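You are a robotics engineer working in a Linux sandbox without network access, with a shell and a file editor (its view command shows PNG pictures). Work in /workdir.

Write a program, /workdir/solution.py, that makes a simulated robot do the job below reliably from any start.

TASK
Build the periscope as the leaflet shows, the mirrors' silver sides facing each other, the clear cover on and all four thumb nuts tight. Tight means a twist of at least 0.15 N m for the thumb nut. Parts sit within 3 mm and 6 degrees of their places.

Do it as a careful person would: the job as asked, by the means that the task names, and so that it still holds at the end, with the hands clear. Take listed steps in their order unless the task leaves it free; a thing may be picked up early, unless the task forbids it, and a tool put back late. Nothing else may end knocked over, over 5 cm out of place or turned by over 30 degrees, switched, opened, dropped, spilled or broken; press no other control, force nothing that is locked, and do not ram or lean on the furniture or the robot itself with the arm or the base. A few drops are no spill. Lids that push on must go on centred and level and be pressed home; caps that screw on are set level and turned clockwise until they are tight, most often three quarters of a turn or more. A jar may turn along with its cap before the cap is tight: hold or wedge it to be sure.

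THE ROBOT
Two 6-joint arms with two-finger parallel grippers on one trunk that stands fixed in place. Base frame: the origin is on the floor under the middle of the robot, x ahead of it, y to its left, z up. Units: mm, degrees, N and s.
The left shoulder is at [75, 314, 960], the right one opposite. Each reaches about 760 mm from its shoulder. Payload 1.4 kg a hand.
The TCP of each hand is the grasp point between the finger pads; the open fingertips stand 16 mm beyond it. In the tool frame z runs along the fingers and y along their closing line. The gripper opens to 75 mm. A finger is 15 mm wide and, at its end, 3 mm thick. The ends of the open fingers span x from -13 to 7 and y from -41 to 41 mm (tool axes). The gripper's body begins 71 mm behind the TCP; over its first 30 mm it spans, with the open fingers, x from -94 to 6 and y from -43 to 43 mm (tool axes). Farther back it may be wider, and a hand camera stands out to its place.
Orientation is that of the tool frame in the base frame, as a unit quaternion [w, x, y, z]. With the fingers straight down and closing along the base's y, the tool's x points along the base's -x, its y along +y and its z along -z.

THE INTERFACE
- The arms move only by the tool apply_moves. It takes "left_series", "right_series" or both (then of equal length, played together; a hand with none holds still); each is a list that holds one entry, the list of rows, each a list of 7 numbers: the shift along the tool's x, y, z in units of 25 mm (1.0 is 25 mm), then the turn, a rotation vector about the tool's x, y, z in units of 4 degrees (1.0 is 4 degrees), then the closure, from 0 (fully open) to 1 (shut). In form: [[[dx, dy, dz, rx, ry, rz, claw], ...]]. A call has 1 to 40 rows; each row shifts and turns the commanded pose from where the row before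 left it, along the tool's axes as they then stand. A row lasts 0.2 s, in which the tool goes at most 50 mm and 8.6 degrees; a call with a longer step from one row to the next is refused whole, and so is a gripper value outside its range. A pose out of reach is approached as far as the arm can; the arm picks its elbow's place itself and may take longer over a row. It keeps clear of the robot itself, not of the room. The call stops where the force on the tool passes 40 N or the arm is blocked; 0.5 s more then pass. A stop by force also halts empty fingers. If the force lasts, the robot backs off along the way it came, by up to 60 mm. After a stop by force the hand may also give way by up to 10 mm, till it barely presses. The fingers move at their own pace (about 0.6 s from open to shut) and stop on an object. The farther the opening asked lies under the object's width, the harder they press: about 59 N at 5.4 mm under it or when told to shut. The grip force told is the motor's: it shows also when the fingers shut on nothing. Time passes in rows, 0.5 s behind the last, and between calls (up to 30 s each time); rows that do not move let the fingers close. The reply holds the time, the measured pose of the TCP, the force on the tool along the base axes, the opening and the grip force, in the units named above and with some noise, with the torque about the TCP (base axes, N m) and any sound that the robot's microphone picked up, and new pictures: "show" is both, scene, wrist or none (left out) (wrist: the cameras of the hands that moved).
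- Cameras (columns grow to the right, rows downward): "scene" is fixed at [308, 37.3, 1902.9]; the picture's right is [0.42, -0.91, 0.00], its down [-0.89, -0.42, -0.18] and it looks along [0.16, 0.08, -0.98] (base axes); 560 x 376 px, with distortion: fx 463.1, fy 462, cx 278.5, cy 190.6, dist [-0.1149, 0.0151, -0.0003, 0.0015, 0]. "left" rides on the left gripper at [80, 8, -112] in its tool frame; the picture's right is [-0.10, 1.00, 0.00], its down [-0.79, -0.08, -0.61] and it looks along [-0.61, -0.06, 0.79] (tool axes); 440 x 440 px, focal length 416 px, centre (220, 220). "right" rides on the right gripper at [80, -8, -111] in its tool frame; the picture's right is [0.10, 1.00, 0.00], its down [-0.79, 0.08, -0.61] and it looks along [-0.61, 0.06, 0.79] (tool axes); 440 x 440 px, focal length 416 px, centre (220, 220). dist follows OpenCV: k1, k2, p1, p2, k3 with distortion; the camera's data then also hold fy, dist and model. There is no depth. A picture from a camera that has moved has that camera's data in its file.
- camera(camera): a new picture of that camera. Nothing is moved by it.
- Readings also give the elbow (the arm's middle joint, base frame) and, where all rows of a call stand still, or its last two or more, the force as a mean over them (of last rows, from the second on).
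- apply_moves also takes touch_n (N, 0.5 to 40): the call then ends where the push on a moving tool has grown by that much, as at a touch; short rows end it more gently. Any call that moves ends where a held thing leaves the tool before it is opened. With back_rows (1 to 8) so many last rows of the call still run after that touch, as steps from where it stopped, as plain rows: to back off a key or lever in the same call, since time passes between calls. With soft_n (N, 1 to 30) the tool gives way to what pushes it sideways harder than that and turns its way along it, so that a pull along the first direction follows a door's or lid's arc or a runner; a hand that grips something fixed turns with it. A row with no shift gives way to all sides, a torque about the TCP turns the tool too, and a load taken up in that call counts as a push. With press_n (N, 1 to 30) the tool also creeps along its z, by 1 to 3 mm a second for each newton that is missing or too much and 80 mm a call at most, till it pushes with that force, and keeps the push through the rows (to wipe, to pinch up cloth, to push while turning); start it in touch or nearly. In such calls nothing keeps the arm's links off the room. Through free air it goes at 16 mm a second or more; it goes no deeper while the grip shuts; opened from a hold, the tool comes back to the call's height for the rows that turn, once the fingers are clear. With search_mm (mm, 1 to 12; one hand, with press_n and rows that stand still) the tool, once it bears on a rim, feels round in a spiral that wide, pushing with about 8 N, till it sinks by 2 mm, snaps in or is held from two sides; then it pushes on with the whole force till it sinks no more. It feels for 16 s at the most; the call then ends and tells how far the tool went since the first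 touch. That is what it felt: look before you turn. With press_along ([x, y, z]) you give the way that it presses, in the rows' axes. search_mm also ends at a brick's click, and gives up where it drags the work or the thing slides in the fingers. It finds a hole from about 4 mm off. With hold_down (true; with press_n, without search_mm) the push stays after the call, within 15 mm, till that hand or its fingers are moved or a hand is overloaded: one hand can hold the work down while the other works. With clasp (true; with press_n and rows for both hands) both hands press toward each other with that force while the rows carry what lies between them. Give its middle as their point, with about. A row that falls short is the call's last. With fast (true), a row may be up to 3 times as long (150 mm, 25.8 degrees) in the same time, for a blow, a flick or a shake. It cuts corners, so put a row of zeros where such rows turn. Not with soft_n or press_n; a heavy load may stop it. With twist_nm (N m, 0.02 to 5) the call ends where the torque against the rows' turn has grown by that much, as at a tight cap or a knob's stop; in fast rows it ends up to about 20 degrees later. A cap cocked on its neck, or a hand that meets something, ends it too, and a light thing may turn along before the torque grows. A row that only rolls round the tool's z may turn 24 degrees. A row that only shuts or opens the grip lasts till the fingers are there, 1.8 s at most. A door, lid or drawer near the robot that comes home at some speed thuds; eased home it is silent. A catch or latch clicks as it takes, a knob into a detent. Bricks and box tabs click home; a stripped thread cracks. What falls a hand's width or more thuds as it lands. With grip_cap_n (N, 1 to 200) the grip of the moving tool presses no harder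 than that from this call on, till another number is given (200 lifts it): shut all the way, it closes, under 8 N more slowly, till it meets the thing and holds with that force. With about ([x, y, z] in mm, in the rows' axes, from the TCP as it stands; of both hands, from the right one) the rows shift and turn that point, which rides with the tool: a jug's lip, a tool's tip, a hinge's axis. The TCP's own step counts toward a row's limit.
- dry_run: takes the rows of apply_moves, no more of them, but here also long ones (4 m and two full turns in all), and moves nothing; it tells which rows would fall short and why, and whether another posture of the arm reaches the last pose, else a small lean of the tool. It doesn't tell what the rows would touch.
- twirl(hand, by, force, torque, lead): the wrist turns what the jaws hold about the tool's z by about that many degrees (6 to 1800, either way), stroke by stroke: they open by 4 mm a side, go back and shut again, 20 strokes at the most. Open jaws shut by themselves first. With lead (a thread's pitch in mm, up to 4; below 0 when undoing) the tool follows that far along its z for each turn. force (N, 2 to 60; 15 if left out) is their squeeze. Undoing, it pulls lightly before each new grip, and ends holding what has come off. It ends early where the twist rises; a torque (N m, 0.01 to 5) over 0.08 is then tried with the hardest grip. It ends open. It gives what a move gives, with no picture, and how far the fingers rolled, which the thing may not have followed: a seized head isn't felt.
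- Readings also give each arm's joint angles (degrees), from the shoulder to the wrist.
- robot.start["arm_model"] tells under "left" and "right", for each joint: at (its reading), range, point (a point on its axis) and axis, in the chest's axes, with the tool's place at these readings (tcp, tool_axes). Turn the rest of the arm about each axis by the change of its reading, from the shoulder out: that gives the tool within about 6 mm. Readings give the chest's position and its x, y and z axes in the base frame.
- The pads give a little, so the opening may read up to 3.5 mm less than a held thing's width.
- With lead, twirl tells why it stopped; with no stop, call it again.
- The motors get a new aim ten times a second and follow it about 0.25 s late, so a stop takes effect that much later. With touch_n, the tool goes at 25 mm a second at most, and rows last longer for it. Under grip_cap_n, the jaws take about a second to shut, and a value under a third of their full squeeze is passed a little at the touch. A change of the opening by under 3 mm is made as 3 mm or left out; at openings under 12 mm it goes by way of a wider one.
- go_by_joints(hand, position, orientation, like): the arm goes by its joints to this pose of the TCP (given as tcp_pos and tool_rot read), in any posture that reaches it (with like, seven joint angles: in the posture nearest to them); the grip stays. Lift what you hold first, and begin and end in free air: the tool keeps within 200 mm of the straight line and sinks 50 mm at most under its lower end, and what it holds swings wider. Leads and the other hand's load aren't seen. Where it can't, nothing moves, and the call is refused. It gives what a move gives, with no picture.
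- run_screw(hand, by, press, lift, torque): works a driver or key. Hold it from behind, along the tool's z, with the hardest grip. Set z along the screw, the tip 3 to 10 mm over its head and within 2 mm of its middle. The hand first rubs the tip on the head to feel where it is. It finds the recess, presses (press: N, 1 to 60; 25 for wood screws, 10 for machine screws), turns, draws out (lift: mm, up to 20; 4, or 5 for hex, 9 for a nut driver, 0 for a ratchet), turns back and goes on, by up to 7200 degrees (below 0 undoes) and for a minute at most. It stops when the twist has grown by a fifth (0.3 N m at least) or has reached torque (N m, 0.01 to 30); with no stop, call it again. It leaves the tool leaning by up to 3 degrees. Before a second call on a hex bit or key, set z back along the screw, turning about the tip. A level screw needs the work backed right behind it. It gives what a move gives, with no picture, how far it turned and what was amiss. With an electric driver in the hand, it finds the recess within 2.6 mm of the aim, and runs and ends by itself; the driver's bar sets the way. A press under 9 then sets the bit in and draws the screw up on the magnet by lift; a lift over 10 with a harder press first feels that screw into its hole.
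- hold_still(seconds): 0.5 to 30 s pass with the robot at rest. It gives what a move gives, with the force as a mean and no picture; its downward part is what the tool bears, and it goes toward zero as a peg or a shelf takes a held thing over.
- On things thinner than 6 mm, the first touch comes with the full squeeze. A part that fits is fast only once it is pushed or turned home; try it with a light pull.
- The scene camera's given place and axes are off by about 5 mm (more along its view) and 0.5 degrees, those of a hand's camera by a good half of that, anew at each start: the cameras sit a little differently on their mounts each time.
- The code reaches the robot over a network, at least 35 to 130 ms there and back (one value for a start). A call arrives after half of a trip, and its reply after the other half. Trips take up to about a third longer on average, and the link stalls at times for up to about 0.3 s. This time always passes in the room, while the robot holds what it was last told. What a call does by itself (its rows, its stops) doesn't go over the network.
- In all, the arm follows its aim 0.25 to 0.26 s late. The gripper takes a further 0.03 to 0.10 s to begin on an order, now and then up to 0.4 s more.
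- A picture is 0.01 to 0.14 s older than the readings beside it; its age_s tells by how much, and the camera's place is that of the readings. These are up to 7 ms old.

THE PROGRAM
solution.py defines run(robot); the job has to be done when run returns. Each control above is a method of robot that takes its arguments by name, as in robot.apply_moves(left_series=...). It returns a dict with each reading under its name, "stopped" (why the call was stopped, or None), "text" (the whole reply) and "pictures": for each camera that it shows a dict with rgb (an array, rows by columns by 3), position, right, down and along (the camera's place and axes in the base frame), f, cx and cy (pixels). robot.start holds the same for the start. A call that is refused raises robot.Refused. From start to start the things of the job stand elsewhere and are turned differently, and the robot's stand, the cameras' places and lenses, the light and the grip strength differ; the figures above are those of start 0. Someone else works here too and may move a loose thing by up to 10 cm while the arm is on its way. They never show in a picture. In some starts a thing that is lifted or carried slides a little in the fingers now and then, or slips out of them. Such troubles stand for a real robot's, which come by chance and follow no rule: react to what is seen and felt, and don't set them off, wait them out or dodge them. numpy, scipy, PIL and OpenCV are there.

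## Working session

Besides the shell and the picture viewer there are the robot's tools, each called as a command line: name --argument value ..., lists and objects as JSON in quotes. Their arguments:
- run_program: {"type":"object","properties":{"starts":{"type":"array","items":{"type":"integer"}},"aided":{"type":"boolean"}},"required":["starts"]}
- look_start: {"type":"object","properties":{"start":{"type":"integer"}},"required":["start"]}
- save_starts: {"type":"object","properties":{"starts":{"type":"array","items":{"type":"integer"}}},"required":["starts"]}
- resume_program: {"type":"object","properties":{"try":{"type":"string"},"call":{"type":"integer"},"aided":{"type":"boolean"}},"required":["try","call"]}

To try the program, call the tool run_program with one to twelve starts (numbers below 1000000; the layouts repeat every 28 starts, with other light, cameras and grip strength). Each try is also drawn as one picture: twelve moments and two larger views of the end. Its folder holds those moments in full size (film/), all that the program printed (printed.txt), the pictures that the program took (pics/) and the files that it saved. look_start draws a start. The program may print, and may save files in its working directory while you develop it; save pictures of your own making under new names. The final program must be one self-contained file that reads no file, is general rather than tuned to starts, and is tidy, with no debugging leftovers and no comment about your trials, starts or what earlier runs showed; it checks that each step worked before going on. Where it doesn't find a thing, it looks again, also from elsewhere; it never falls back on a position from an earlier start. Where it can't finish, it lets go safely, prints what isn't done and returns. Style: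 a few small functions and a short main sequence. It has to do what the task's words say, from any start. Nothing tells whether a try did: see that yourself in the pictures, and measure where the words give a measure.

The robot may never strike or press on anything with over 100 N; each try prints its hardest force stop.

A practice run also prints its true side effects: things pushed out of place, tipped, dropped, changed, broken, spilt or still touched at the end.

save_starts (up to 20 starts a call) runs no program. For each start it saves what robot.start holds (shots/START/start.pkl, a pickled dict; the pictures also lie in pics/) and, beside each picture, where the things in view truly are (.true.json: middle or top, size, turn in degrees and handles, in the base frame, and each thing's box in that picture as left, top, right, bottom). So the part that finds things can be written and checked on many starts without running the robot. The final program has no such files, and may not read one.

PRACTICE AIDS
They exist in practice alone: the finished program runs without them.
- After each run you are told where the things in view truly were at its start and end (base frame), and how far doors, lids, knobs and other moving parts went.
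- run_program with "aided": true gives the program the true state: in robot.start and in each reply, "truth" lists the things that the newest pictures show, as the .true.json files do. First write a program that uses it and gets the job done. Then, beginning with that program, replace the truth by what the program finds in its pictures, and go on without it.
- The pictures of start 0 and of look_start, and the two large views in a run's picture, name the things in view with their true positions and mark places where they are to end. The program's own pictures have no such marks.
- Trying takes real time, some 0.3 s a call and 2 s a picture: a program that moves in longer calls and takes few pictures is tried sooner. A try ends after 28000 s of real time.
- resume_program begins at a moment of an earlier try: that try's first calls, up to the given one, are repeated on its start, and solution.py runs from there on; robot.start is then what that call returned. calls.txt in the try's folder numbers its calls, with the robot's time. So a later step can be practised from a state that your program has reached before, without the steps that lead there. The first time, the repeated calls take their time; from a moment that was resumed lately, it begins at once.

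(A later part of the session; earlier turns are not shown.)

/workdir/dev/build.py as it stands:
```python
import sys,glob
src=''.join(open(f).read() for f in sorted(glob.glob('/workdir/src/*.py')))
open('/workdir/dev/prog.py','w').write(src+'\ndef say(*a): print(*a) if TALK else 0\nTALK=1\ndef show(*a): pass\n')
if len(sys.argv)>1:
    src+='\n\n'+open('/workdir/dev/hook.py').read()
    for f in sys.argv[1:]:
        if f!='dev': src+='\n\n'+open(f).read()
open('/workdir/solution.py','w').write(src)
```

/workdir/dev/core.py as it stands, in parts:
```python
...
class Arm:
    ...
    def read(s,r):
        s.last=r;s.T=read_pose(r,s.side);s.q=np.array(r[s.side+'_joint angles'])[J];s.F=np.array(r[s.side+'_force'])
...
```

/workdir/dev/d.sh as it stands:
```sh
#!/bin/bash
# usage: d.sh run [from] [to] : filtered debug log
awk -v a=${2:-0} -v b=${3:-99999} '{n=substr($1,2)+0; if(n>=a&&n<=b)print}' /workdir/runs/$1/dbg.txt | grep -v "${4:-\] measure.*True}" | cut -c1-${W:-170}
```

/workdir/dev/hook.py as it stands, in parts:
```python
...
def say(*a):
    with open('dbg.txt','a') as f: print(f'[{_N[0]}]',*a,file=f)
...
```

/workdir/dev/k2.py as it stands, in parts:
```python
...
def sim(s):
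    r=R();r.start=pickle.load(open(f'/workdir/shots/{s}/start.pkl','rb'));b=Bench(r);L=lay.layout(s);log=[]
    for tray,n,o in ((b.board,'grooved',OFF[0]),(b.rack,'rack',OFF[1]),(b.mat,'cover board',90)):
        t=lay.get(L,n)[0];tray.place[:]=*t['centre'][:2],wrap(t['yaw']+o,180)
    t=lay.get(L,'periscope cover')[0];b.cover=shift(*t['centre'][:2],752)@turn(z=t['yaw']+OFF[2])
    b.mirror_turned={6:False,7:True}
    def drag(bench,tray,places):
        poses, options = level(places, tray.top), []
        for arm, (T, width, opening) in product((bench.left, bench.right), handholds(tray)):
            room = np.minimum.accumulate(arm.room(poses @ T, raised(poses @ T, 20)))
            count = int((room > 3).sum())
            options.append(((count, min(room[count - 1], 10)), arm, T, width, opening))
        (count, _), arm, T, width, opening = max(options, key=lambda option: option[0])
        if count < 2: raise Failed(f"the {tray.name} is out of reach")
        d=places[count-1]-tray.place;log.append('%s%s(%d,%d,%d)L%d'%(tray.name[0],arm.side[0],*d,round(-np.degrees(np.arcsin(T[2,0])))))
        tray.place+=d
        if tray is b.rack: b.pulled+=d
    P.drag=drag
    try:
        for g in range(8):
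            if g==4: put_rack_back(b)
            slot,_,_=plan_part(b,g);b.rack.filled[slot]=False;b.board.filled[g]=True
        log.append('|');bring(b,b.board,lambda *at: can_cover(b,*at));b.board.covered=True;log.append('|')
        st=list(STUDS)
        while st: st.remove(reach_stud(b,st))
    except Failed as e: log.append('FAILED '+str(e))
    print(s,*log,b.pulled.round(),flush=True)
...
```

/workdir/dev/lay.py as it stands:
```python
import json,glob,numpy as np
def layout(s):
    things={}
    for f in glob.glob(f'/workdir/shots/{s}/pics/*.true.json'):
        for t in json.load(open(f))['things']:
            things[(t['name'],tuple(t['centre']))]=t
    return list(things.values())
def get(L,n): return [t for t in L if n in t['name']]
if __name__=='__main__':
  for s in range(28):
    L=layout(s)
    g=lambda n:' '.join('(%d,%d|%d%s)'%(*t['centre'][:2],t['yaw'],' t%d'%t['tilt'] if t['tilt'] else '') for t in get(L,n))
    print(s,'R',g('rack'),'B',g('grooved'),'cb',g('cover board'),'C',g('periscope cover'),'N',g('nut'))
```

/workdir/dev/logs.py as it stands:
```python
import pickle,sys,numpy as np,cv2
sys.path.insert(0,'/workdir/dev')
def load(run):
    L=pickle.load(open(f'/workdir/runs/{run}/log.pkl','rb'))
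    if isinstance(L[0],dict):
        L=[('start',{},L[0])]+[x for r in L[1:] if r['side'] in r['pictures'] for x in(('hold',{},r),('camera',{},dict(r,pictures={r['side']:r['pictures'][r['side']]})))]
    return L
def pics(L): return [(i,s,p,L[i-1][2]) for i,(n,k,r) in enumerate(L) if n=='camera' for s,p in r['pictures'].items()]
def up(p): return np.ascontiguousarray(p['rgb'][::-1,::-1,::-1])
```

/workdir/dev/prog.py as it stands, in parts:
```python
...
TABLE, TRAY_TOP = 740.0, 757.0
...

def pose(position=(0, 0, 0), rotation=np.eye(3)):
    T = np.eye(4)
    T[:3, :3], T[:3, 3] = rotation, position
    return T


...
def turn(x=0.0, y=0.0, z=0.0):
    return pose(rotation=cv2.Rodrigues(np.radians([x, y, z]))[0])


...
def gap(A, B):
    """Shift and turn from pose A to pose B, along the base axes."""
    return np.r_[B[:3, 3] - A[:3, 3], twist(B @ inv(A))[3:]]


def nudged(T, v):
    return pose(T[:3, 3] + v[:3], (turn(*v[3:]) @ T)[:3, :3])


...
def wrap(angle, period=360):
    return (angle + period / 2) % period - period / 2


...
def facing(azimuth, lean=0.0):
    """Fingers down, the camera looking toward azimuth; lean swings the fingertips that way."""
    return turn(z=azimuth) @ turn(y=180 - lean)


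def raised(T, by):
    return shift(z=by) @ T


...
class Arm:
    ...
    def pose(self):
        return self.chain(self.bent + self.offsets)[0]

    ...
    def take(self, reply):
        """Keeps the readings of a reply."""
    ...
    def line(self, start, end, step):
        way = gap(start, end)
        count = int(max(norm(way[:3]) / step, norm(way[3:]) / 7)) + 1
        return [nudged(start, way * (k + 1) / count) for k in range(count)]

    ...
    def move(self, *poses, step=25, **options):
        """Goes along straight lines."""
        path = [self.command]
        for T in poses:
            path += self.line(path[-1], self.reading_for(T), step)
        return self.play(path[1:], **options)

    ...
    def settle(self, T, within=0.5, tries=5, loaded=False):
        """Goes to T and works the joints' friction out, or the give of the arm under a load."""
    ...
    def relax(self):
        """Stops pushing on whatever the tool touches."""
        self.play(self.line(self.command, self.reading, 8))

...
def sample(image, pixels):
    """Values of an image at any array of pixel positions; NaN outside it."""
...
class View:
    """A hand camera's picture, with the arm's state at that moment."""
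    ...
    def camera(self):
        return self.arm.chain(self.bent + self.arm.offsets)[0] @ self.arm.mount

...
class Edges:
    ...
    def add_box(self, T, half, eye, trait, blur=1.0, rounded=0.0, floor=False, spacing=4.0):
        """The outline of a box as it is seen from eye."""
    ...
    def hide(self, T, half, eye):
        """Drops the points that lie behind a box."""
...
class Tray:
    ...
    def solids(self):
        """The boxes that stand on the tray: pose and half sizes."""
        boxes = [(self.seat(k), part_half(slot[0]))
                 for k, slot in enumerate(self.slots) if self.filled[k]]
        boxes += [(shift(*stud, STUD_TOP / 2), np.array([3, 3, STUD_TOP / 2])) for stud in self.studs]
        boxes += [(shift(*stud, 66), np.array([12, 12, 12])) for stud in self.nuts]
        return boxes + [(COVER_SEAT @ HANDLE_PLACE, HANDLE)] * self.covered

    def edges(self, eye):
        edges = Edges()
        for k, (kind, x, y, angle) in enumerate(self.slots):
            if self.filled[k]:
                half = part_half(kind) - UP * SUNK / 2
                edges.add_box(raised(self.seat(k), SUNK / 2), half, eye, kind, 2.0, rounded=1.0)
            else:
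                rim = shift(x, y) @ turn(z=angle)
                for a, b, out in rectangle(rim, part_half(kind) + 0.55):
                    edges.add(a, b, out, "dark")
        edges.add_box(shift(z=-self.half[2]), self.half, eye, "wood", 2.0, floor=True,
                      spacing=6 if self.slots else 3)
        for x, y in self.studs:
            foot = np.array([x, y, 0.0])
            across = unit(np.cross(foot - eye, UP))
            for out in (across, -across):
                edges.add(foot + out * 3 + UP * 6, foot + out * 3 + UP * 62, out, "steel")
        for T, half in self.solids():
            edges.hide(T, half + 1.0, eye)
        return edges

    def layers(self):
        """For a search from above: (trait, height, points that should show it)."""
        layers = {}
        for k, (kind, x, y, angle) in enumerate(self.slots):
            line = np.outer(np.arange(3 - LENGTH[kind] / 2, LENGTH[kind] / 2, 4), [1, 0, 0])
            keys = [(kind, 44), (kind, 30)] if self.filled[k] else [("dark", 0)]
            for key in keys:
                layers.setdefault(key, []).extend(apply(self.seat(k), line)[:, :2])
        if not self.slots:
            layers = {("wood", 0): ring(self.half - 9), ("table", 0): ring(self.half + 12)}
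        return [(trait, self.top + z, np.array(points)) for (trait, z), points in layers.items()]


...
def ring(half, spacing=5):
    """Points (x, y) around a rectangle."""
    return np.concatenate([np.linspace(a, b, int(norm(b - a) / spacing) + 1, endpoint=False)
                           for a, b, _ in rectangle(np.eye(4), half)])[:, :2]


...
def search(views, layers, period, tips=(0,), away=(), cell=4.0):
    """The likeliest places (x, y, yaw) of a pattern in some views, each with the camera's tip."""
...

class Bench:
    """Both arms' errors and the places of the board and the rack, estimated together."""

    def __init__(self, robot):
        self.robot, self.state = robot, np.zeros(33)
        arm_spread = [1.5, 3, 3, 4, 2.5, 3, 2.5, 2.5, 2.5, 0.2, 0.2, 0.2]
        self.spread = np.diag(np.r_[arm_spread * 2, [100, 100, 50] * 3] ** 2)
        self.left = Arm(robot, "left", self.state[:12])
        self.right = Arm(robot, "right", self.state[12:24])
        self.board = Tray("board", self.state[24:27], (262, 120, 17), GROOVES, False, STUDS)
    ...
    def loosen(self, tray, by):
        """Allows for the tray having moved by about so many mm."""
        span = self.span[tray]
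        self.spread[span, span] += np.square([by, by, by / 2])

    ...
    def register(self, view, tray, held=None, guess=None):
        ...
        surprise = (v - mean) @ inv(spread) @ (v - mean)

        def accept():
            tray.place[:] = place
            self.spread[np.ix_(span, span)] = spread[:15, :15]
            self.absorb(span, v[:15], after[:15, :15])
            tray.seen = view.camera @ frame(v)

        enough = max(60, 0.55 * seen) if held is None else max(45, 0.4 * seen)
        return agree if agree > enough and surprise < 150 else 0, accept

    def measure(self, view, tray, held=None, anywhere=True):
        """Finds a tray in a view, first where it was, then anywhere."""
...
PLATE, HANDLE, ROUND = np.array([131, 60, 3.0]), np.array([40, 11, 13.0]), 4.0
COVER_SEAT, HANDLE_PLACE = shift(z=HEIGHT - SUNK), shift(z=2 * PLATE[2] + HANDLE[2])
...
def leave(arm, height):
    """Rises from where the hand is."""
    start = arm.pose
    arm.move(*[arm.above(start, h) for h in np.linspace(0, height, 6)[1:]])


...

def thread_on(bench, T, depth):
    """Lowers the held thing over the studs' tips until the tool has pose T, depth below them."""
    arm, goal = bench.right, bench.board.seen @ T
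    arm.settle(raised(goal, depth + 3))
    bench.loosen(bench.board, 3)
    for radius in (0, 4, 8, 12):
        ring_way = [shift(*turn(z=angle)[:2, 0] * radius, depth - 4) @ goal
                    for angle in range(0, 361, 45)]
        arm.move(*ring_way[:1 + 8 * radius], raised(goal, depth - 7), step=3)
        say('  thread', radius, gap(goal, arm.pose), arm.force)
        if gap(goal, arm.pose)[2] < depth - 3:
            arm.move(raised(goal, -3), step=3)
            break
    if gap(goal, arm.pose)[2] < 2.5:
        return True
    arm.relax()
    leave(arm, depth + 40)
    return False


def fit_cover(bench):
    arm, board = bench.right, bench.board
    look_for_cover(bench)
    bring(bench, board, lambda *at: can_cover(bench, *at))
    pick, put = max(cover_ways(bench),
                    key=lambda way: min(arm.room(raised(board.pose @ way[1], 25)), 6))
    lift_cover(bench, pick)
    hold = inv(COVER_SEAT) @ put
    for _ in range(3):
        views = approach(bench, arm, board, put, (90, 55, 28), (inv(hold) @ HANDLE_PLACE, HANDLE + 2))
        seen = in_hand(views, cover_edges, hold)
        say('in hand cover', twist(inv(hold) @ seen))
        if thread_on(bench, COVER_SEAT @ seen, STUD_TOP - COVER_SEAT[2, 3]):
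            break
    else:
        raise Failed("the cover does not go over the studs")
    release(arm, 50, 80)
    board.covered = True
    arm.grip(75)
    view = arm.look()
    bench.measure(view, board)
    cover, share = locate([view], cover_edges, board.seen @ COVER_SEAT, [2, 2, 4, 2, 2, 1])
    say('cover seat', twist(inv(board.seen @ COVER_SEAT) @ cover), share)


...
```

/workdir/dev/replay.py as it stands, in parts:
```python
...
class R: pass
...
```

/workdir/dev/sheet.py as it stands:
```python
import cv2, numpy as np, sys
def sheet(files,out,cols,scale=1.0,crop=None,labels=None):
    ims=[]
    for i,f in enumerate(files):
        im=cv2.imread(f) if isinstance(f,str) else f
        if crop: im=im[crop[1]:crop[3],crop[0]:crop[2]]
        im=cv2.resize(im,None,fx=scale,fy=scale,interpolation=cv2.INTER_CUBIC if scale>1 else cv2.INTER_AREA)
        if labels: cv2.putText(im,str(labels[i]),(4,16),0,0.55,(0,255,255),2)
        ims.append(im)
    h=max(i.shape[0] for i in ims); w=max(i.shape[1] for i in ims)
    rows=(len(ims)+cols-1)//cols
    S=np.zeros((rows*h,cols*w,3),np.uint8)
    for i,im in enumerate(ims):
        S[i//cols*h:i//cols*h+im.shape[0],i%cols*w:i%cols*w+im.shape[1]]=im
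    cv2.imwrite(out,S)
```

```bash
cd /workdir; dev/d.sh 015_start0 696 1100 | grep -v "   estimate" | head -120
```

```text
[703] measure l board False [173, 318] [471.91 131.26  37.01] d [0. 0. 0.] local 
[713] measure l board False [170, 324] [471.76 130.93  37.02] d [0. 0. 0.] local 
[723] measure l board False [178, 324] [471.8  130.88  37.03] d [0. 0. 0.] local 
[727] FAILED fit_nut () the board is not where the arm can work on it
[729] route board 3 [471.73 130.76  37.03] [451.73 120.76  43.03]
[735] measure l board False [170, 321] [471.78 130.93  37.05] d [0. 0. 0.] local 
[745] measure l board False [176, 322] [471.77 130.91  37.05] d [0. 0. 0.] local 
[763] grasp l [ 0.48  0.14 -0.23  0.05 -0.18 -0.14] 21.7
[789] spots [(array([ 580., -281.,  762.]), 3), (array([ 645., -260.,  762.]), 3), (array([ 503., -308.,  750.]), 3), (array([ 709., -411.,  750.]), 2), (array([ 712., -3
[795] find_nut (array([ 582.95, -279.95,  760.81]), array([-0., -0.,  1.]))
[795] grip tilt 0 [ 582.95 -279.95  760.81] az -100 lean -0 side -0 room 8.1 clear 2.8 share 0.89 cost 0.00 w 26 None
[799] measure r cover's board False [52, 62] [ 555.61 -186.78    0.7 ] d [0. 0. 0.] local 
[799] nut again [-2.39 -3.31 -0.78 -1.49  0.35  0.  ] 0.9866666666666667
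[808] grasp r [-0.49 -0.23 -1.61  0.15  0.04  0.05] 24.3
[820] in hand nut [-0.65 -0.04  1.53 -0.01  1.8  -0.  ]
[827]   thread 0 [-0.13 -0.2   0.5  -0.12  0.08 -0.08] [0.7 0.7 3.8]
[837] nut height [-118.89  -49.36   70.46] 1.0
[841] stroke 21 [ 0.56 -0.98 -3.   -0.21  0.11  0.4 ] 24.8 [-0.1, -0.09, 0.09] [-0.9 -1.2  1.3]
[848] stroke 21 [-0.45 -0.54 -2.42 -0.45  0.05  0.65] 25.0 [0.09, -0.04, 0.02] [3.8 3.6 0.7]
[854] stroke 21 [-1.26 -0.27  1.32  0.01  0.05  0.77] 25.0 [-0.12, 0.16, 0.06] [5.3 3.2 2.4]
[858] nut height [-118.79  -49.28   70.11] 0.9710144927536232
[863] stroke 21 [ 1.17 -1.76  0.45 -0.71 -0.61  0.85] 24.4 [0.05, 0.0, 0.06] [4.6 2.2 4.1]
[869] stroke 21 [ 1.87 -1.9   1.38 -0.25 -0.6   0.85] 24.7 [0.01, 0.05, 0.03] [5.6 3.3 0.8]
[876] stroke 21 [ 0.06 -1.58 -2.13 -0.44 -0.44  0.85] 25.2 [-0.04, 0.12, 0.1] [6.3 3.8 0.8]
[880] nut height [-118.81  -49.54   69.68] 0.972972972972973
[885] stroke 21 [ 1.71 -2.73 -0.48 -0.57 -0.53  0.4 ] 24.4 [0.03, -0.04, 0.07] [-4.5 -4.4  1.3]
[892] stroke 21 [ 1.5  -2.31 -0.61 -0.68 -0.51  0.87] 24.8 [0.12, -0.16, 0.02] [-4.6 -4.   0.1]
[899] stroke 21 [-0.71 -1.63  0.02 -0.27 -0.25  0.76] 25.0 [-0.04, 0.11, 0.08] [ 5.7  5.4 -1. ]
[903] nut height [-118.84  -49.5    68.37] 0.9852941176470589
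[907] stroke 21 [ 1.94 -2.32  0.08 -0.55 -0.43  0.72] 24.4 [0.25, -0.22, 0.03] [-6.1 -5.9  1. ]
[914] stroke 21 [ 0.02 -2.72 -2.08 -0.56 -0.55  0.83] 25.0 [0.07, -0.14, 0.06] [-6.5 -6.3  1. ]
[921] stroke 21 [-2.18 -0.43 -0.03 -0.19  0.07  0.95] 24.7 [0.11, -0.05, 0.08] [ 5.2  3.9 -0.5]
[925] nut height [-118.85  -49.36   67.08] 0.9836065573770492
[930] stroke 21 [ 0.21 -2.38 -0.46 -0.35 -0.14  0.69] 24.4 [0.19, -0.22, 0.01] [-6.1 -5.  -0.9]
[937] stroke 21 [ 0.22 -2.05  0.06 -0.53  0.13  1.16] 25.0 [0.18, -0.14, 0.04] [3.6 2.3 3.3]
[944] stroke 21 [ 0.11 -1.66 -0.4  -0.44 -0.    1.05] 24.6 [0.04, -0.04, 0.03] [4.9 2.6 1.1]
[948] nut height [-119.06  -49.44   66.15] 0.9594594594594594
[953] stroke 21 [ 1.61 -2.31  0.7  -0.47 -0.7   0.82] 24.7 [-0.07, 0.15, 0.08] [ 5.7  4.  -0.7]
[960] stroke 21 [-0.29 -1.93 -1.01 -0.15 -0.31  1.3 ] 25.0 [-0.07, -0.03, 0.13] [3.7 3.9 0.8]
[967]   ! apply_moves {'twist_nm': 0.25} stopped in row 19 (right hand): the torque grew by the amount asked; the commanded pose is now the measured one ['stopped in row 
[967] stroke 18 [-2.65  1.64 -0.54  0.32  0.47  2.68] 24.8 [-0.06, 0.04, 0.04] [-4.1 -2.7 -0.5]
[971] measure r board False [69, 127] [443.17 130.65  39.29] d [0. 0. 0.] local 
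[971] FAILED fit_nut () the board has moved
[981] measure r board False [85, 161] [442.47 133.68  37.98] d [0. 0. 0.] local 
[991] measure r board False [82, 157] [443.7  132.72  37.85] d [0. 0. 0.] local 
[1001] measure r board False [84, 159] [444.08 132.53  37.82] d [0. 0. 0.] local 
[1005] FAILED fit_nut () the board is not where the arm can work on it
[1010] measure r board False [101, 185] [444.29 132.17  37.76] d [0. 0. 0.] local 
[1017] measure r board False [96, 181] [444.48 131.92  37.73] d [0. 0. 0.] local 
[1027] nut height [-119.08  -49.06   64.94] 1.0
[1030]   ! apply_moves {'twist_nm': 0.25} stopped in row 6 (right hand): the torque grew by the amount asked; the commanded pose is now the measured one ['stopped in row 
[1030] stroke 4 [ 0.96 -0.15 -0.69 -0.21 -0.07  0.31] 24.8 [0.04, 0.01, -0.07] [-0.3  1.9  4.5]
[1034] nut height [-119.    -49.28   64.93] 0.972972972972973
[1039]   ! apply_moves {'twist_nm': 0.25} stopped in row 6 (right hand): the torque grew by the amount asked; the commanded pose is now the measured one ['stopped in row 
[1039] stroke 4 [ 2.39  3.11  0.93  0.21 -0.13 -1.9 ] 24.6 [0.01, 0.03, 0.01] [3.3 5.4 2.4]
[1043] measure r board False [70, 138] [442.63 133.39  37.45] d [0. 0. 0.] local 
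[1043] FAILED fit_nut () the board has moved
[1050] measure r board False [95, 182] [442.63 133.39  37.45] d [0. 0. 0.] local 
[1060] measure r board False [88, 162] [444.35 131.77  37.24] d [0. 0. 0.] local 
[1070] nut height [-119.02  -48.98   65.03] 1.0
[1074]   ! apply_moves {'twist_nm': 0.25} stopped in row 5 (right hand): the torque grew by the amount asked; the commanded pose is now the measured one ['stopped in row 
[1074] stroke 4 [ 1.74  0.72 -0.9   0.04 -0.23  1.3 ] 24.4 [-0.09, -0.1, 0.04] [2.7 3.6 1.1]
[1078] nut height [-118.81  -49.53   65.34] 0.9864864864864865
[1083]   ! apply_moves {'twist_nm': 0.25} stopped in row 7 (right hand): the torque grew by the amount asked; the commanded pose is now the measured one ['stopped in row 
[1083] stroke 4 [ 2.68  2.66  1.6   0.86 -0.51 -1.71] 24.8 [-0.03, -0.03, 0.02] [4.5 5.1 3.2]
[1087] measure r board False [69, 131] [442.75 133.54  37.07] d [0. 0. 0.] local 
[1087] FAILED fit_nut () the board has moved
```

```bash
cd /workdir/dev; python -c "
from sheet import sheet
import cv2
r='/workdir/runs/015_start0/'
sheet([cv2.resize(cv2.imread(r+f),(880,880)) for f in ('o0534_hand.jpg','o0703_board.jpg','o0971_board.jpg','o0820_hand.jpg')],'/workdir/v/a.png',2,0.8)"
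```

```text
(no output)
```

View /workdir/v/a.png

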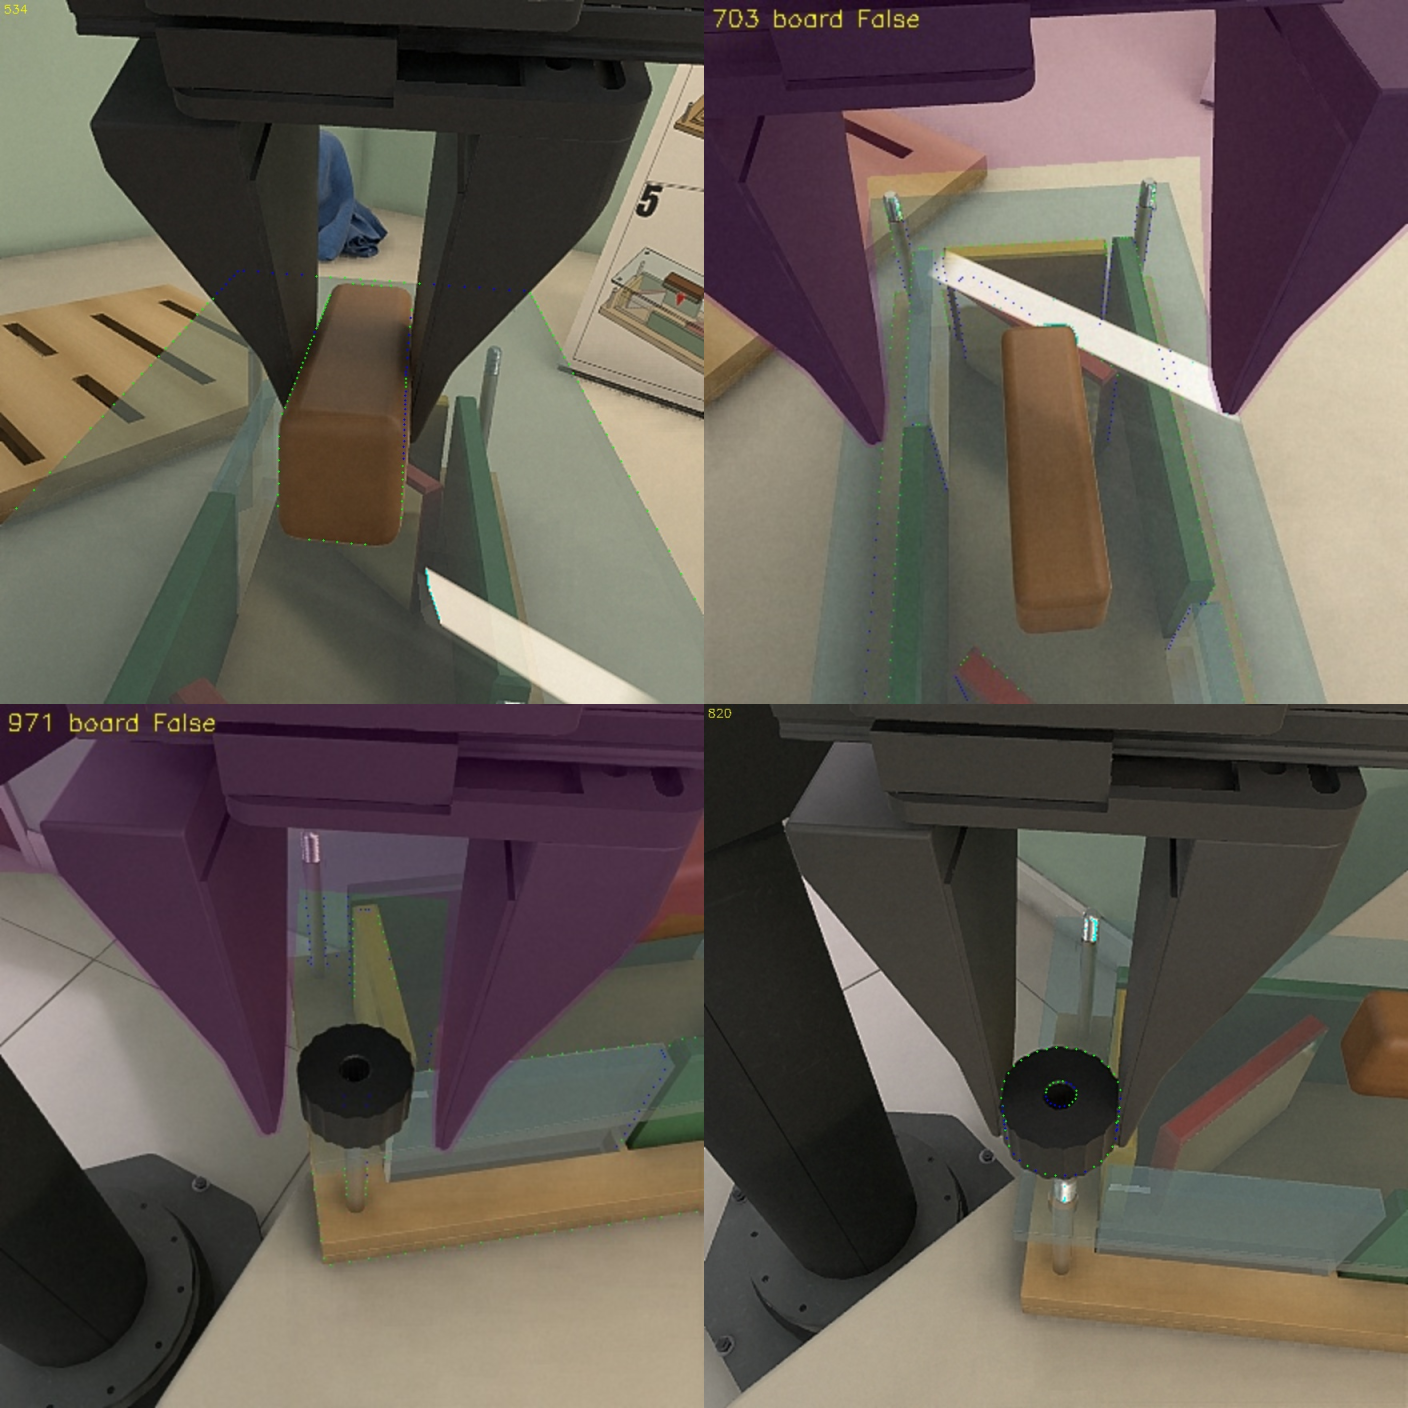

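```bash
cd /workdir/dev; cat > q1.py <<'EOF'
from replay import *
L=load('015_start0');D=pickle.load(open('/workdir/runs/014_start0/state_0504.pkl','rb'))
r=R();r.start=D['start'];b=Bench(r);b.state[:]=D['state'];a=b.right
Rb=turn(z=36.8)[:3,:3].T
for n in (535,536,537,538,539,552,553,554,555,571,572,573,574,575,616,617,618,619,631,632,633,634,645,646,647,648,687,688,689,690):
    rep=L[n-504][2];a.take(rep);T=a.pose;X=Rb@(T@inv(facing(0,30)))[:3,:3]
    print(n,Rb@(T[:3,3]-[471,129,757]),Rotation.from_matrix(X).as_rotvec(degrees=True),'F',Rb@a.force,'M',Rb@np.array(rep['right_wrist_torque']))
EOF
python q1.py
```

```text
535 [-5.89 -1.73 91.41] [-0.29  0.51  0.21] F [ 6.34  1.63 -2.2 ] M [ 0.02 -0.03  0.01]
536 [-6.28 -1.   90.86] [-0.15  0.23  0.25] F [ 7.02  1.37 -1.9 ] M [-0.    0.1  -0.03]
537 [-6.2  -0.91 84.39] [-0.12 -0.04  0.3 ] F [-1.82 -0.76 -1.4 ] M [-0.01  0.05 -0.03]
538 [-5.65 -1.56 77.95] [ 0.01 -0.43  0.22] F [1.64 0.52 7.1 ] M [-0.16  0.66 -0.1 ]
539 [-5.02 -1.54 80.27] [ 0.07 -0.71  0.16] F [ 7.3   1.41 -0.3 ] M [-0.09  0.27 -0.05]
552 [-4.91 -0.22 90.82] [ 0.16 -2.06  0.04] F [ 5.22  0.47 -2.  ] M [ 0.03  0.08 -0.01]
553 [-5.07  0.19 82.97] [ 0.22 -2.23  0.09] F [ 2.62  1.16 -1.  ] M [0.02 0.1  0.05]
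554 [-4.52 -0.02 78.3 ] [ 0.15 -2.44  0.08] F [-1.5  0.5  9.8] M [ 0.01  0.51 -0.01]
555 [-3.98  0.57 80.91] [ 0.15 -2.7   0.23] F [8.   1.51 0.4 ] M [-0.03  0.35 -0.06]
571 [-5.05 -0.29 89.91] [-0.01 -3.49 -0.12] F [-1.98 -0.64 -4.5 ] M [ 0.07 -0.01  0.  ]
572 [-5.1  -0.23 86.47] [-0.07 -3.12  0.09] F [ 0.   0.  -1.2] M [-0.02  0.08 -0.04]
573 [-5.17 -0.19 84.66] [ 0.21 -2.87  0.28] F [ 3.68  1.24 -1.6 ] M [ 0.02  0.08 -0.03]
574 [-3.33 -0.04 77.03] [-0.   -3.64  0.15] F [-3.18 -0.24  3.2 ] M [-0.04 -0.3   0.01]
575 [-2.63 -0.01 80.77] [-0.07 -3.38  0.24] F [-10.38  -1.35  -2.2 ] M [ 0.05 -0.05 -0.03]
616 [-1.06 -0.88 96.  ] [ 0.05  0.21 -0.07] F [-4.88 -1.85 -3.  ] M [ 0.04 -0.03 -0.01]
617 [-2.52 -0.39 82.33] [0.19 0.02 0.12] F [ 4.06  0.58 -1.1 ] M [0.02 0.05 0.04]
618 [-2.98 -0.24 77.86] [ 0.26 -0.12  0.14] F [3.14 1.02 9.7 ] M [-0.06  0.45 -0.04]
619 [-2.66 -0.12 79.89] [ 0.28 -0.39  0.19] F [ 3.98  1.14 -0.2 ] M [-0.09  0.22 -0.02]
631 [-1.21  1.42 92.98] [-0.06 -0.77  0.13] F [ 9.42  1.57 -2.3 ] M [0.05 0.06 0.  ]
632 [-0.8   1.55 86.58] [ 0.01 -0.79  0.26] F [-6.42 -1.07 -3.  ] M [0.05 0.04 0.  ]
633 [-0.97  1.73 78.47] [ 0.04 -0.69  0.27] F [4.  1.  7.8] M [0.08 0.39 0.  ]
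634 [-0.85  1.89 80.59] [ 0.11 -0.82  0.29] F [ 1.54  1.22 -2.6 ] M [0.01 0.06 0.02]
645 [-1.94  1.96 93.8 ] [ 0.01 -0.79  0.26] F [ 5.04  0.73 -3.  ] M [0.03 0.07 0.01]
646 [-1.16  1.49 86.94] [ 0.14 -1.21  0.22] F [ 5.74  0.83 -1.2 ] M [-0.01  0.09 -0.03]
647 [-0.44  1.01 78.54] [ 0.16 -1.22  0.12] F [-4.34 -1.13  3.4 ] M [ 0.05  0.61 -0.03]
648 [-0.16  0.4  80.76] [ 0.2  -1.46  0.13] F [-2.76 -1.18 -4.4 ] M [ 0.03 -0.04 -0.07]
687 [-2.85  0.46 94.99] [-0.22  0.38  0.23] F [ 0.56  0.58 -1.  ] M [0.01 0.06 0.03]
688 [-2.8   0.89 81.67] [-0.11  0.35  0.26] F [ 3.92  0.56 -2.2 ] M [-0.02  0.05 -0.01]
689 [-2.67  1.41 73.33] [-0.01 -0.06  0.33] F [-5.2  -0.61  3.1 ] M [0.07 0.32 0.04]
690 [-2.01  1.65 73.84] [ 0.06 -0.2   0.35] F [-8.08 -2.95  0.1 ] M [-0.    0.16  0.04]
```

```bash
cd /workdir; cat > dev/ed.py <<'EOF'
import os
def sub(f,a,b,n=1):
    s=open(f).read(); assert a in s,(f,a); open(f,'w').write(s.replace(a,b,n))
def between(f,a,b,new):
    s=open(f).read(); i=s.index(a); j=s.index(b,i+1) if b else len(s); open(f,'w').write(s[:i]+new+s[j:])
A,B,C,D,E,F,G=['/workdir/src/'+n for n in sorted(os.listdir('/workdir/src'))][:7]
H='/workdir/dev/hook.py'
EOF
cd dev; python - <<'EOF'
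from ed import *
sub(B,"""        for T, half in self.solids():
            edges.hide(T, half + 1.0, eye)
        return edges
""","""        if self.covered:
            edges.add_box(raised(COVER_SEAT, PLATE[2]), PLATE, eye, "steel", 3.0, floor=True, spacing=8)
            edges.add_box(COVER_SEAT @ HANDLE_PLACE, HANDLE, eye, "wood", 3.0, ROUND, floor=True)
        for T, half in self.solids():
            edges.hide(T, half + 1.0, eye)
        return edges
""")
sub(B,"enough = max(60, 0.55 * seen) if held is None else max(45, 0.4 * seen)","enough = max(45, 0.42 * seen) if tray.covered or held else max(60, 0.55 * seen)")
sub(B,"""        if not self.slots:
            layers = {""","""        if self.covered:
            layers["handle", 78] = np.concatenate([ring(HANDLE - inset) for inset in (3, 7)])
        if not self.slots:
            layers = {""")
between(E,'def thread_on','def fit_cover','''def thread_on(bench, T, height):
    """Lowers the held thing from the studs' tips, so far above, until the tool has pose T.
    Where it is held up, the hand stirs it in growing circles."""
    arm, goal = bench.right, bench.board.seen @ T
    arm.settle(raised(goal, height + 3))
    bench.loosen(bench.board, 3)
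    angles = np.radians(range(0, 361, 30))
    circle = np.c_[np.cos(angles), np.sin(angles), np.zeros((13, 3)), 0.4 * np.sin(2 * angles)]
    for radius in (0, 0, 3, 4, 6, 6, 8, 10):
        aim = raised(goal, max(height - 4, -1))
        arm.move(*[nudged(aim, radius * v) for v in circle[:1 + 12 * radius]], raised(aim, -4), step=3)
        height = gap(goal, arm.pose)[2]
        say('  thread', radius, gap(goal, arm.pose), arm.force, arm.reply['right_wrist_torque'])
        if height < 2:
            return True
    arm.relax()
    leave(arm, 60)
    return False


''')
EOF
python build.py; cat logs.py; cat > q2.py <<'EOF'
from replay import *
from sheet import sheet
P.TALK=0
L=load('015_start0');D=pickle.load(open('/workdir/runs/015_start0/state_0695.pkl','rb'))
r=R();r.start=D['start'];b=Bench(r);b.state[:]=D['state'];b.__dict__.update(D['b'])
for o,d in zip((b.left,b.right,b.board,b.rack,b.mat),D['arms']+D['trays']): o.__dict__.update(d)
last=[];_f=P.fit
def f(*a,**k):
    o=_f(*a,**k);last[:]=o[2:];return o
P.fit=f
for i,(n,k,rep) in enumerate(L):
    N=i+504
    if n=='camera' and N>695 and not 775<N<810:
        a=getattr(b,k['camera']);a.take(L[i-1][2]);v=View(a,rep['pictures'][k['camera']])
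        if N>835: b.board.nuts={(-119,-49):0}
        b.loosen(b.board,30 if 763<N<775 else 2)
        ok=b.measure(v,b.board,None,False);s=tuple(last)
        g=search([v],b.board.layers(),360)
        print(N,a.side[0],int(a.pose[2,3]),ok,s,b.board.place,[i for i,(p,_) in enumerate(g) if norm(p[:2]-b.board.place[:2])<12 and abs(wrap(p[2]-b.board.place[2],180))<8])
EOF
python q2.py
```

```text
import pickle,sys,numpy as np,cv2
sys.path.insert(0,'/workdir/dev')
def load(run):
    L=pickle.load(open(f'/workdir/runs/{run}/log.pkl','rb'))
    if isinstance(L[0],dict):
        L=[('start',{},L[0])]+[x for r in L[1:] if r['side'] in r['pictures'] for x in(('hold',{},r),('camera',{},dict(r,pictures={r['side']:r['pictures'][r['side']]})))]
    return L
def pics(L): return [(i,s,p,L[i-1][2]) for i,(n,k,r) in enumerate(L) if n=='camera' for s,p in r['pictures'].items()]
def up(p): return np.ascontiguousarray(p['rgb'][::-1,::-1,::-1])
700 l 948 True (247, 398) [472.34 131.21  37.13] [0, 1]
703 l 873 True (245, 406) [471.71 130.    36.91] [0, 1]
707 l 949 True (328, 456) [471.46 129.41  36.88] [0, 1]
710 l 948 True (258, 396) [471.95 130.99  37.05] [0, 1]
713 l 874 True (256, 413) [472.5  131.7   37.14] [0, 1]
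717 l 950 True (331, 461) [471.95 129.96  36.84] [0, 1]
720 l 948 True (244, 399) [472.33 131.34  37.17] [0, 1]
723 l 875 True (268, 415) [472.76 131.84  37.17] [0, 1]
727 l 948 True (325, 453) [471.75 130.38  36.95] [0, 1]
732 l 949 True (243, 397) [472.32 131.89  37.18] [0, 1]
735 l 874 True (250, 410) [472.67 131.7   37.25] [0, 1]
739 l 948 True (327, 454) [471.52 130.1   36.84] [0, 1]
742 l 949 True (256, 397) [472.44 131.52  37.2 ] [0, 1]
745 l 875 True (243, 411) [472.56 131.45  37.25] [0, 1]
749 l 948 True (321, 451) [471.34 130.02  36.92] [0, 1]
752 l 951 True (252, 394) [471.85 131.46  37.17] [0, 1]
755 l 874 True (255, 412) [472.79 131.32  37.19] [0, 1]
773 l 949 False (65, 413) [472.79 131.32  37.19] []
814 r 896 False (87, 244) [472.79 131.32  37.19] []
817 r 877 False (69, 236) [472.79 131.32  37.19] []
820 r 856 False (27, 188) [472.79 131.32  37.19] []
834 r 880 False (47, 243) [472.79 131.32  37.19] []
837 r 852 False (30, 178) [472.79 131.32  37.19] []
858 r 834 False (21, 145) [472.79 131.32  37.19] []
880 r 835 False (22, 148) [472.79 131.32  37.19] []
903 r 833 False (30, 144) [472.79 131.32  37.19] []
925 r 835 False (41, 141) [472.79 131.32  37.19] []
948 r 834 False (11, 143) [472.79 131.32  37.19] []
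971 r 833 False (22, 120) [472.79 131.32  37.19] []
978 r 880 False (16, 215) [472.79 131.32  37.19] []
981 r 852 False (11, 176) [472.79 131.32  37.19] []
985 r 926 False (79, 356) [472.79 131.32  37.19] []
988 r 882 False (20, 229) [472.79 131.32  37.19] []
991 r 850 False (14, 174) [472.79 131.32  37.19] []
995 r 924 False (80, 354) [472.79 131.32  37.19] []
998 r 882 False (18, 218) [472.79 131.32  37.19] []
1001 r 851 False (11, 182) [472.79 131.32  37.19] []
1005 r 925 False (72, 353) [472.79 131.32  37.19] []
1010 r 881 False (13, 218) [472.79 131.32  37.19] []
1014 r 925 False (56, 383) [472.79 131.32  37.19] []
1017 r 880 False (14, 213) [472.79 131.32  37.19] []
1021 r 926 False (68, 366) [472.79 131.32  37.19] []
1024 r 881 False (17, 225) [472.79 131.32  37.19] []
1027 r 850 False (13, 178) [472.79 131.32  37.19] []
1034 r 834 False (16, 113) [472.79 131.32  37.19] []
1043 r 836 False (10, 138) [472.79 131.32  37.19] []
1050 r 880 False (16, 205) [472.79 131.32  37.19] []
1054 r 926 False (80, 358) [472.79 131.32  37.19] []
1057 r 882 False (20, 218) [472.79 131.32  37.19] []
1060 r 852 False (12, 147) [472.79 131.32  37.19] []
1064 r 925 False (49, 370) [472.79 131.32  37.19] []
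1067 r 882 False (20, 219) [472.79 131.32  37.19] []
1070 r 853 False (11, 177) [472.79 131.32  37.19] []
1078 r 833 False (17, 120) [472.79 131.32  37.19] []
1087 r 833 False (20, 106) [472.79 131.32  37.19] []
```

```bash
cd /workdir/dev; sed -i 's/        b.loosen(b.board,30 if 763<N<775 else 2)/        b.loosen(b.board,5 if N==773 else 2)\n        if N==773: b.board.place[:]=445,129,39\n        if N<755: continue/; s/print(N,a.side\[0\],int(a.pose\[2,3\]),ok,s,b.board.place,/print(N,int(a.pose[2,3]),ok,"%.2f"%(s[0]\/s[1]),b.board.place.round(1),/' q2.py; python q2.py | paste - - 
```

```text
755 874 True 0.62 [473.  131.4  37.1] [0, 1]	773 949 True 0.68 [451.3 122.7  43. ] [0, 1, 2, 3]
814 896 True 0.67 [450.  125.9  43.2] []	817 877 True 0.67 [450.  126.6  43.4] []
820 857 True 0.66 [450.5 126.3  43.3] []	834 880 True 0.71 [451.5 124.9  42.8] [4, 5]
837 852 True 0.70 [451.6 125.2  42.8] []	858 834 True 0.68 [450.2 127.2  42.6] []
880 835 True 0.62 [448.3 128.7  42. ] []	903 833 True 0.60 [446.7 129.4  41.2] []
925 835 True 0.62 [445.2 131.   40. ] []	948 833 True 0.58 [444.  132.1  39.5] []
971 833 True 0.50 [443.1 135.5  38.2] []	978 879 True 0.55 [443.2 135.5  38.1] []
981 852 True 0.51 [443.4 135.1  38. ] []	985 925 True 0.57 [446.2 133.   37.9] [0, 1]
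988 882 True 0.56 [444.  134.3  37.9] [4, 5]	991 850 True 0.52 [443.3 135.   38. ] []
995 924 True 0.60 [446.  133.   37.8] [0, 1, 2, 3]	998 881 True 0.56 [444.5 134.4  38. ] []
1001 851 True 0.52 [443.5 135.1  37.9] []	1005 925 True 0.56 [445.8 132.9  37.8] [0, 1]
1010 881 True 0.50 [444.  134.   37.9] []	1014 924 True 0.56 [446.1 132.6  37.7] [0, 1]
1017 880 True 0.50 [444.2 134.4  38. ] []	1021 925 True 0.60 [446.3 132.5  37.8] [0, 1]
1024 881 True 0.52 [444.2 134.2  38. ] [4, 5]	1027 850 True 0.52 [444.  134.4  38. ] []
1034 833 True 0.54 [443.  135.2  37.7] []	1043 835 True 0.50 [442.7 135.2  37.6] []
1050 879 True 0.50 [443.8 134.8  37.7] []	1054 925 True 0.54 [446.2 132.5  37.3] [0, 1]
1057 881 True 0.48 [444.4 133.8  37.4] []	1060 851 True 0.51 [443.3 134.7  37.4] []
1064 924 True 0.56 [446.  132.3  37.2] [0, 1, 2, 3]	1067 882 True 0.50 [444.2 133.7  37.4] []
1070 853 True 0.52 [443.3 134.5  37.6] []	1078 832 True 0.52 [443.1 135.4  37.3] []
1087 832 True 0.50 [443.  136.   37.6] []	
```

```bash
cd /workdir/dev; cat > q3.py <<'EOF'
from replay import *
from sheet import sheet
ims=[]
for s in (0,2,9,14,21,26):
    st=pickle.load(open(f'/workdir/shots/{s}/start.pkl','rb'));p=st['pictures']['scene'];L=lay.layout(s)
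    g=np.dstack(np.meshgrid(np.arange(650,-551,-2.5),np.arange(950,149,-2.5)))[...,::-1]
    P3=np.dstack([g,np.full(g.shape[:2],740.)])-p['position']
    X=P3@np.c_[p['right'],p['down'],p['along']]
    uv=cv2.projectPoints(X.reshape(-1,3),np.zeros(3),np.zeros(3),np.array([[p['f'],0,p['cx']],[0,p['fy'],p['cy']],[0,0,1]]),np.array(p['dist']))[0].reshape(g.shape).astype(np.float32)
    im=cv2.remap(p['rgb'][:,:,::-1],uv,None,cv2.INTER_LINEAR).copy()
    rk=lay.get(L,'rack')[0]
    for x in range(200,901,100):
        y=int((950-x)/2.5);cv2.line(im,(0,y),(25,y),(0,0,255));cv2.putText(im,str(x),(26,y+4),0,.35,(0,0,255))
    cv2.putText(im,f"{s} rack {rk['centre'][:2]} {rk['yaw']}",(90,14),0,.45,(0,0,255));ims.append(im)
sheet(ims,'/workdir/v/a.png',3,1.1)
EOF
python q3.py; python - <<'EOF'
import lay
for s in range(28):
    L=lay.layout(s);print(s,[lay.get(L,n)[0]['centre'][:2]+[lay.get(L,n)[0]['yaw']] for n in ('rack','cover board','grooved')])
EOF
```

```text
0 [[549.0, 388.0, -90.0], [550.0, -192.0, -90.0], [558.0, 157.0, -163.0]]
1 [[499.0, 338.0, -90.0], [500.0, -242.0, -90.0], [552.0, 76.0, -56.0]]
2 [[499.0, 338.0, -90.0], [503.0, -251.0, -91.0], [597.0, 52.0, -93.0]]
3 [[399.0, 188.0, -90.0], [400.0, -392.0, -90.0], [503.0, -124.0, 89.0]]
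4 [[399.0, 188.0, -90.0], [400.0, -392.0, -90.0], [504.0, -125.0, 89.0]]
5 [[552.0, 287.0, -90.0], [550.0, -292.0, -90.0], [554.0, -14.0, -73.0]]
6 [[499.0, 238.0, -90.0], [489.0, -354.0, -85.0], [537.0, -39.0, 74.0]]
7 [[449.0, 288.0, -90.0], [425.0, -277.0, -84.0], [503.0, 10.0, 96.0]]
8 [[549.0, 288.0, -90.0], [550.0, -292.0, -90.0], [537.0, 22.0, -97.0]]
9 [[549.0, 288.0, -90.0], [576.0, -271.0, -88.0], [590.0, 11.0, -118.0]]
10 [[547.0, 289.0, -90.0], [551.0, -302.0, -93.0], [582.0, -55.0, 4.0]]
11 [[549.0, 388.0, -90.0], [550.0, -192.0, -90.0], [539.0, 110.0, -34.0]]
12 [[449.0, 338.0, -90.0], [450.0, -242.0, -90.0], [479.0, 23.0, -72.0]]
13 [[499.0, 338.0, -90.0], [497.0, -242.0, -88.0], [522.0, 39.0, 104.0]]
14 [[549.0, 288.0, -90.0], [550.0, -292.0, -90.0], [583.0, -65.0, -180.0]]
15 [[499.0, 338.0, -90.0], [490.0, -246.0, -86.0], [511.0, 49.0, 102.0]]
16 [[549.0, 288.0, -90.0], [546.0, -300.0, -84.0], [578.0, 37.0, -167.0]]
17 [[499.0, 338.0, -90.0], [518.0, -220.0, -97.0], [489.0, 76.0, -33.0]]
18 [[499.0, 338.0, -90.0], [494.0, -250.0, -88.0], [492.0, 107.0, 158.0]]
19 [[549.0, 288.0, -90.0], [550.0, -292.0, -90.0], [580.0, 3.0, 44.0]]
20 [[499.0, 338.0, -90.0], [500.0, -242.0, -90.0], [501.0, 59.0, -80.0]]
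21 [[449.0, 238.0, -90.0], [450.0, -342.0, -90.0], [550.0, -65.0, 84.0]]
22 [[549.0, 288.0, -90.0], [550.0, -292.0, -90.0], [597.0, 35.0, 28.0]]
23 [[499.0, 338.0, -90.0], [500.0, -242.0, -90.0], [494.0, 48.0, 105.0]]
24 [[499.0, 338.0, -90.0], [506.0, -243.0, -90.0], [521.0, 37.0, 131.0]]
25 [[499.0, 338.0, -90.0], [500.0, -242.0, -90.0], [492.0, 59.0, -63.0]]
26 [[549.0, 238.0, -90.0], [523.0, -343.0, -82.0], [563.0, -25.0, 53.0]]
27 [[549.0, 288.0, -90.0], [549.0, -294.0, -89.0], [600.0, 67.0, 9.0]]
```

View /workdir/v/a.png

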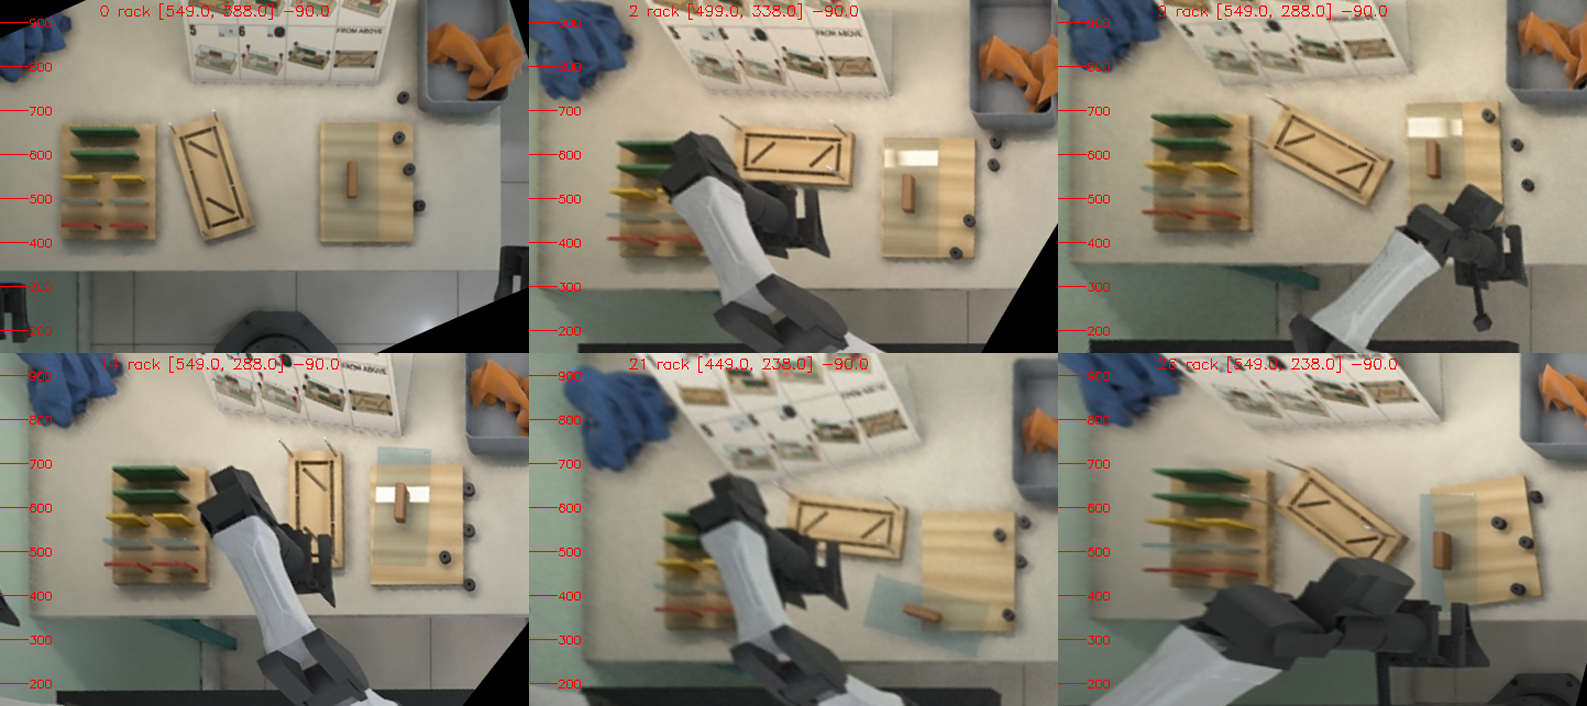

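```bash
cd /workdir/dev; python - <<'EOF'
from ed import *
sub(B,'''class Bench:
    """Both arms' errors''','''def table_edge(picture):
    """The x of the table's front edge, from a picture of the scene camera."""
    xs = np.arange(170, 400, 3.0)
    points = np.array([[(x, y, TABLE) for y in range(-400, 400, 10)] for x in xs])
    seen = (points - picture["position"]) @ np.c_[picture["right"], picture["down"], picture["along"]]
    lens = np.array([[picture["f"], 0, picture["cx"]], [0, picture["fy"], picture["cy"]], [0, 0, 1]])
    pixels = cv2.projectPoints(seen.reshape(-1, 3), np.zeros(3), np.zeros(3), lens,
                               np.array(picture["dist"]))[0].reshape(len(xs), -1, 2)
    colours = np.log(sample(picture["rgb"].astype(np.float32) + 40, pixels))
    steps = np.nan_to_num(norm(colours[4:] - colours[:-4], axis=2))
    return xs[2 + np.percentile(steps, 35, axis=1).argmax()]


class Bench:
    """Both arms' errors''')
EOF
python build.py; cat > q4.py <<'EOF'
from replay import *
import glob
o=[]
for s in range(28):
    st=pickle.load(open(f'/workdir/shots/{s}/start.pkl','rb'));o.append(int(lay.get(lay.layout(s),'rack')[0]['centre'][0]-table_edge(st['pictures']['scene'])))
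print(o)
EOF
python q4.py;python -c "
from sheet import sheet
r='/workdir/runs/015_start0/'
sheet([r+f for f in ('o0773_board.jpg','o1064_board.jpg','o0948_board.jpg','o1087_board.jpg')],'/workdir/v/a.png',2,1.5)"
```

```text
[214, 209, 203, 205, 91, 373, 191, 198, 358, 370, 188, 181, 204, 203, 367, 320, 373, 299, 302, 160, 203, 258, 328, 191, 206, 206, 163, 202]
```

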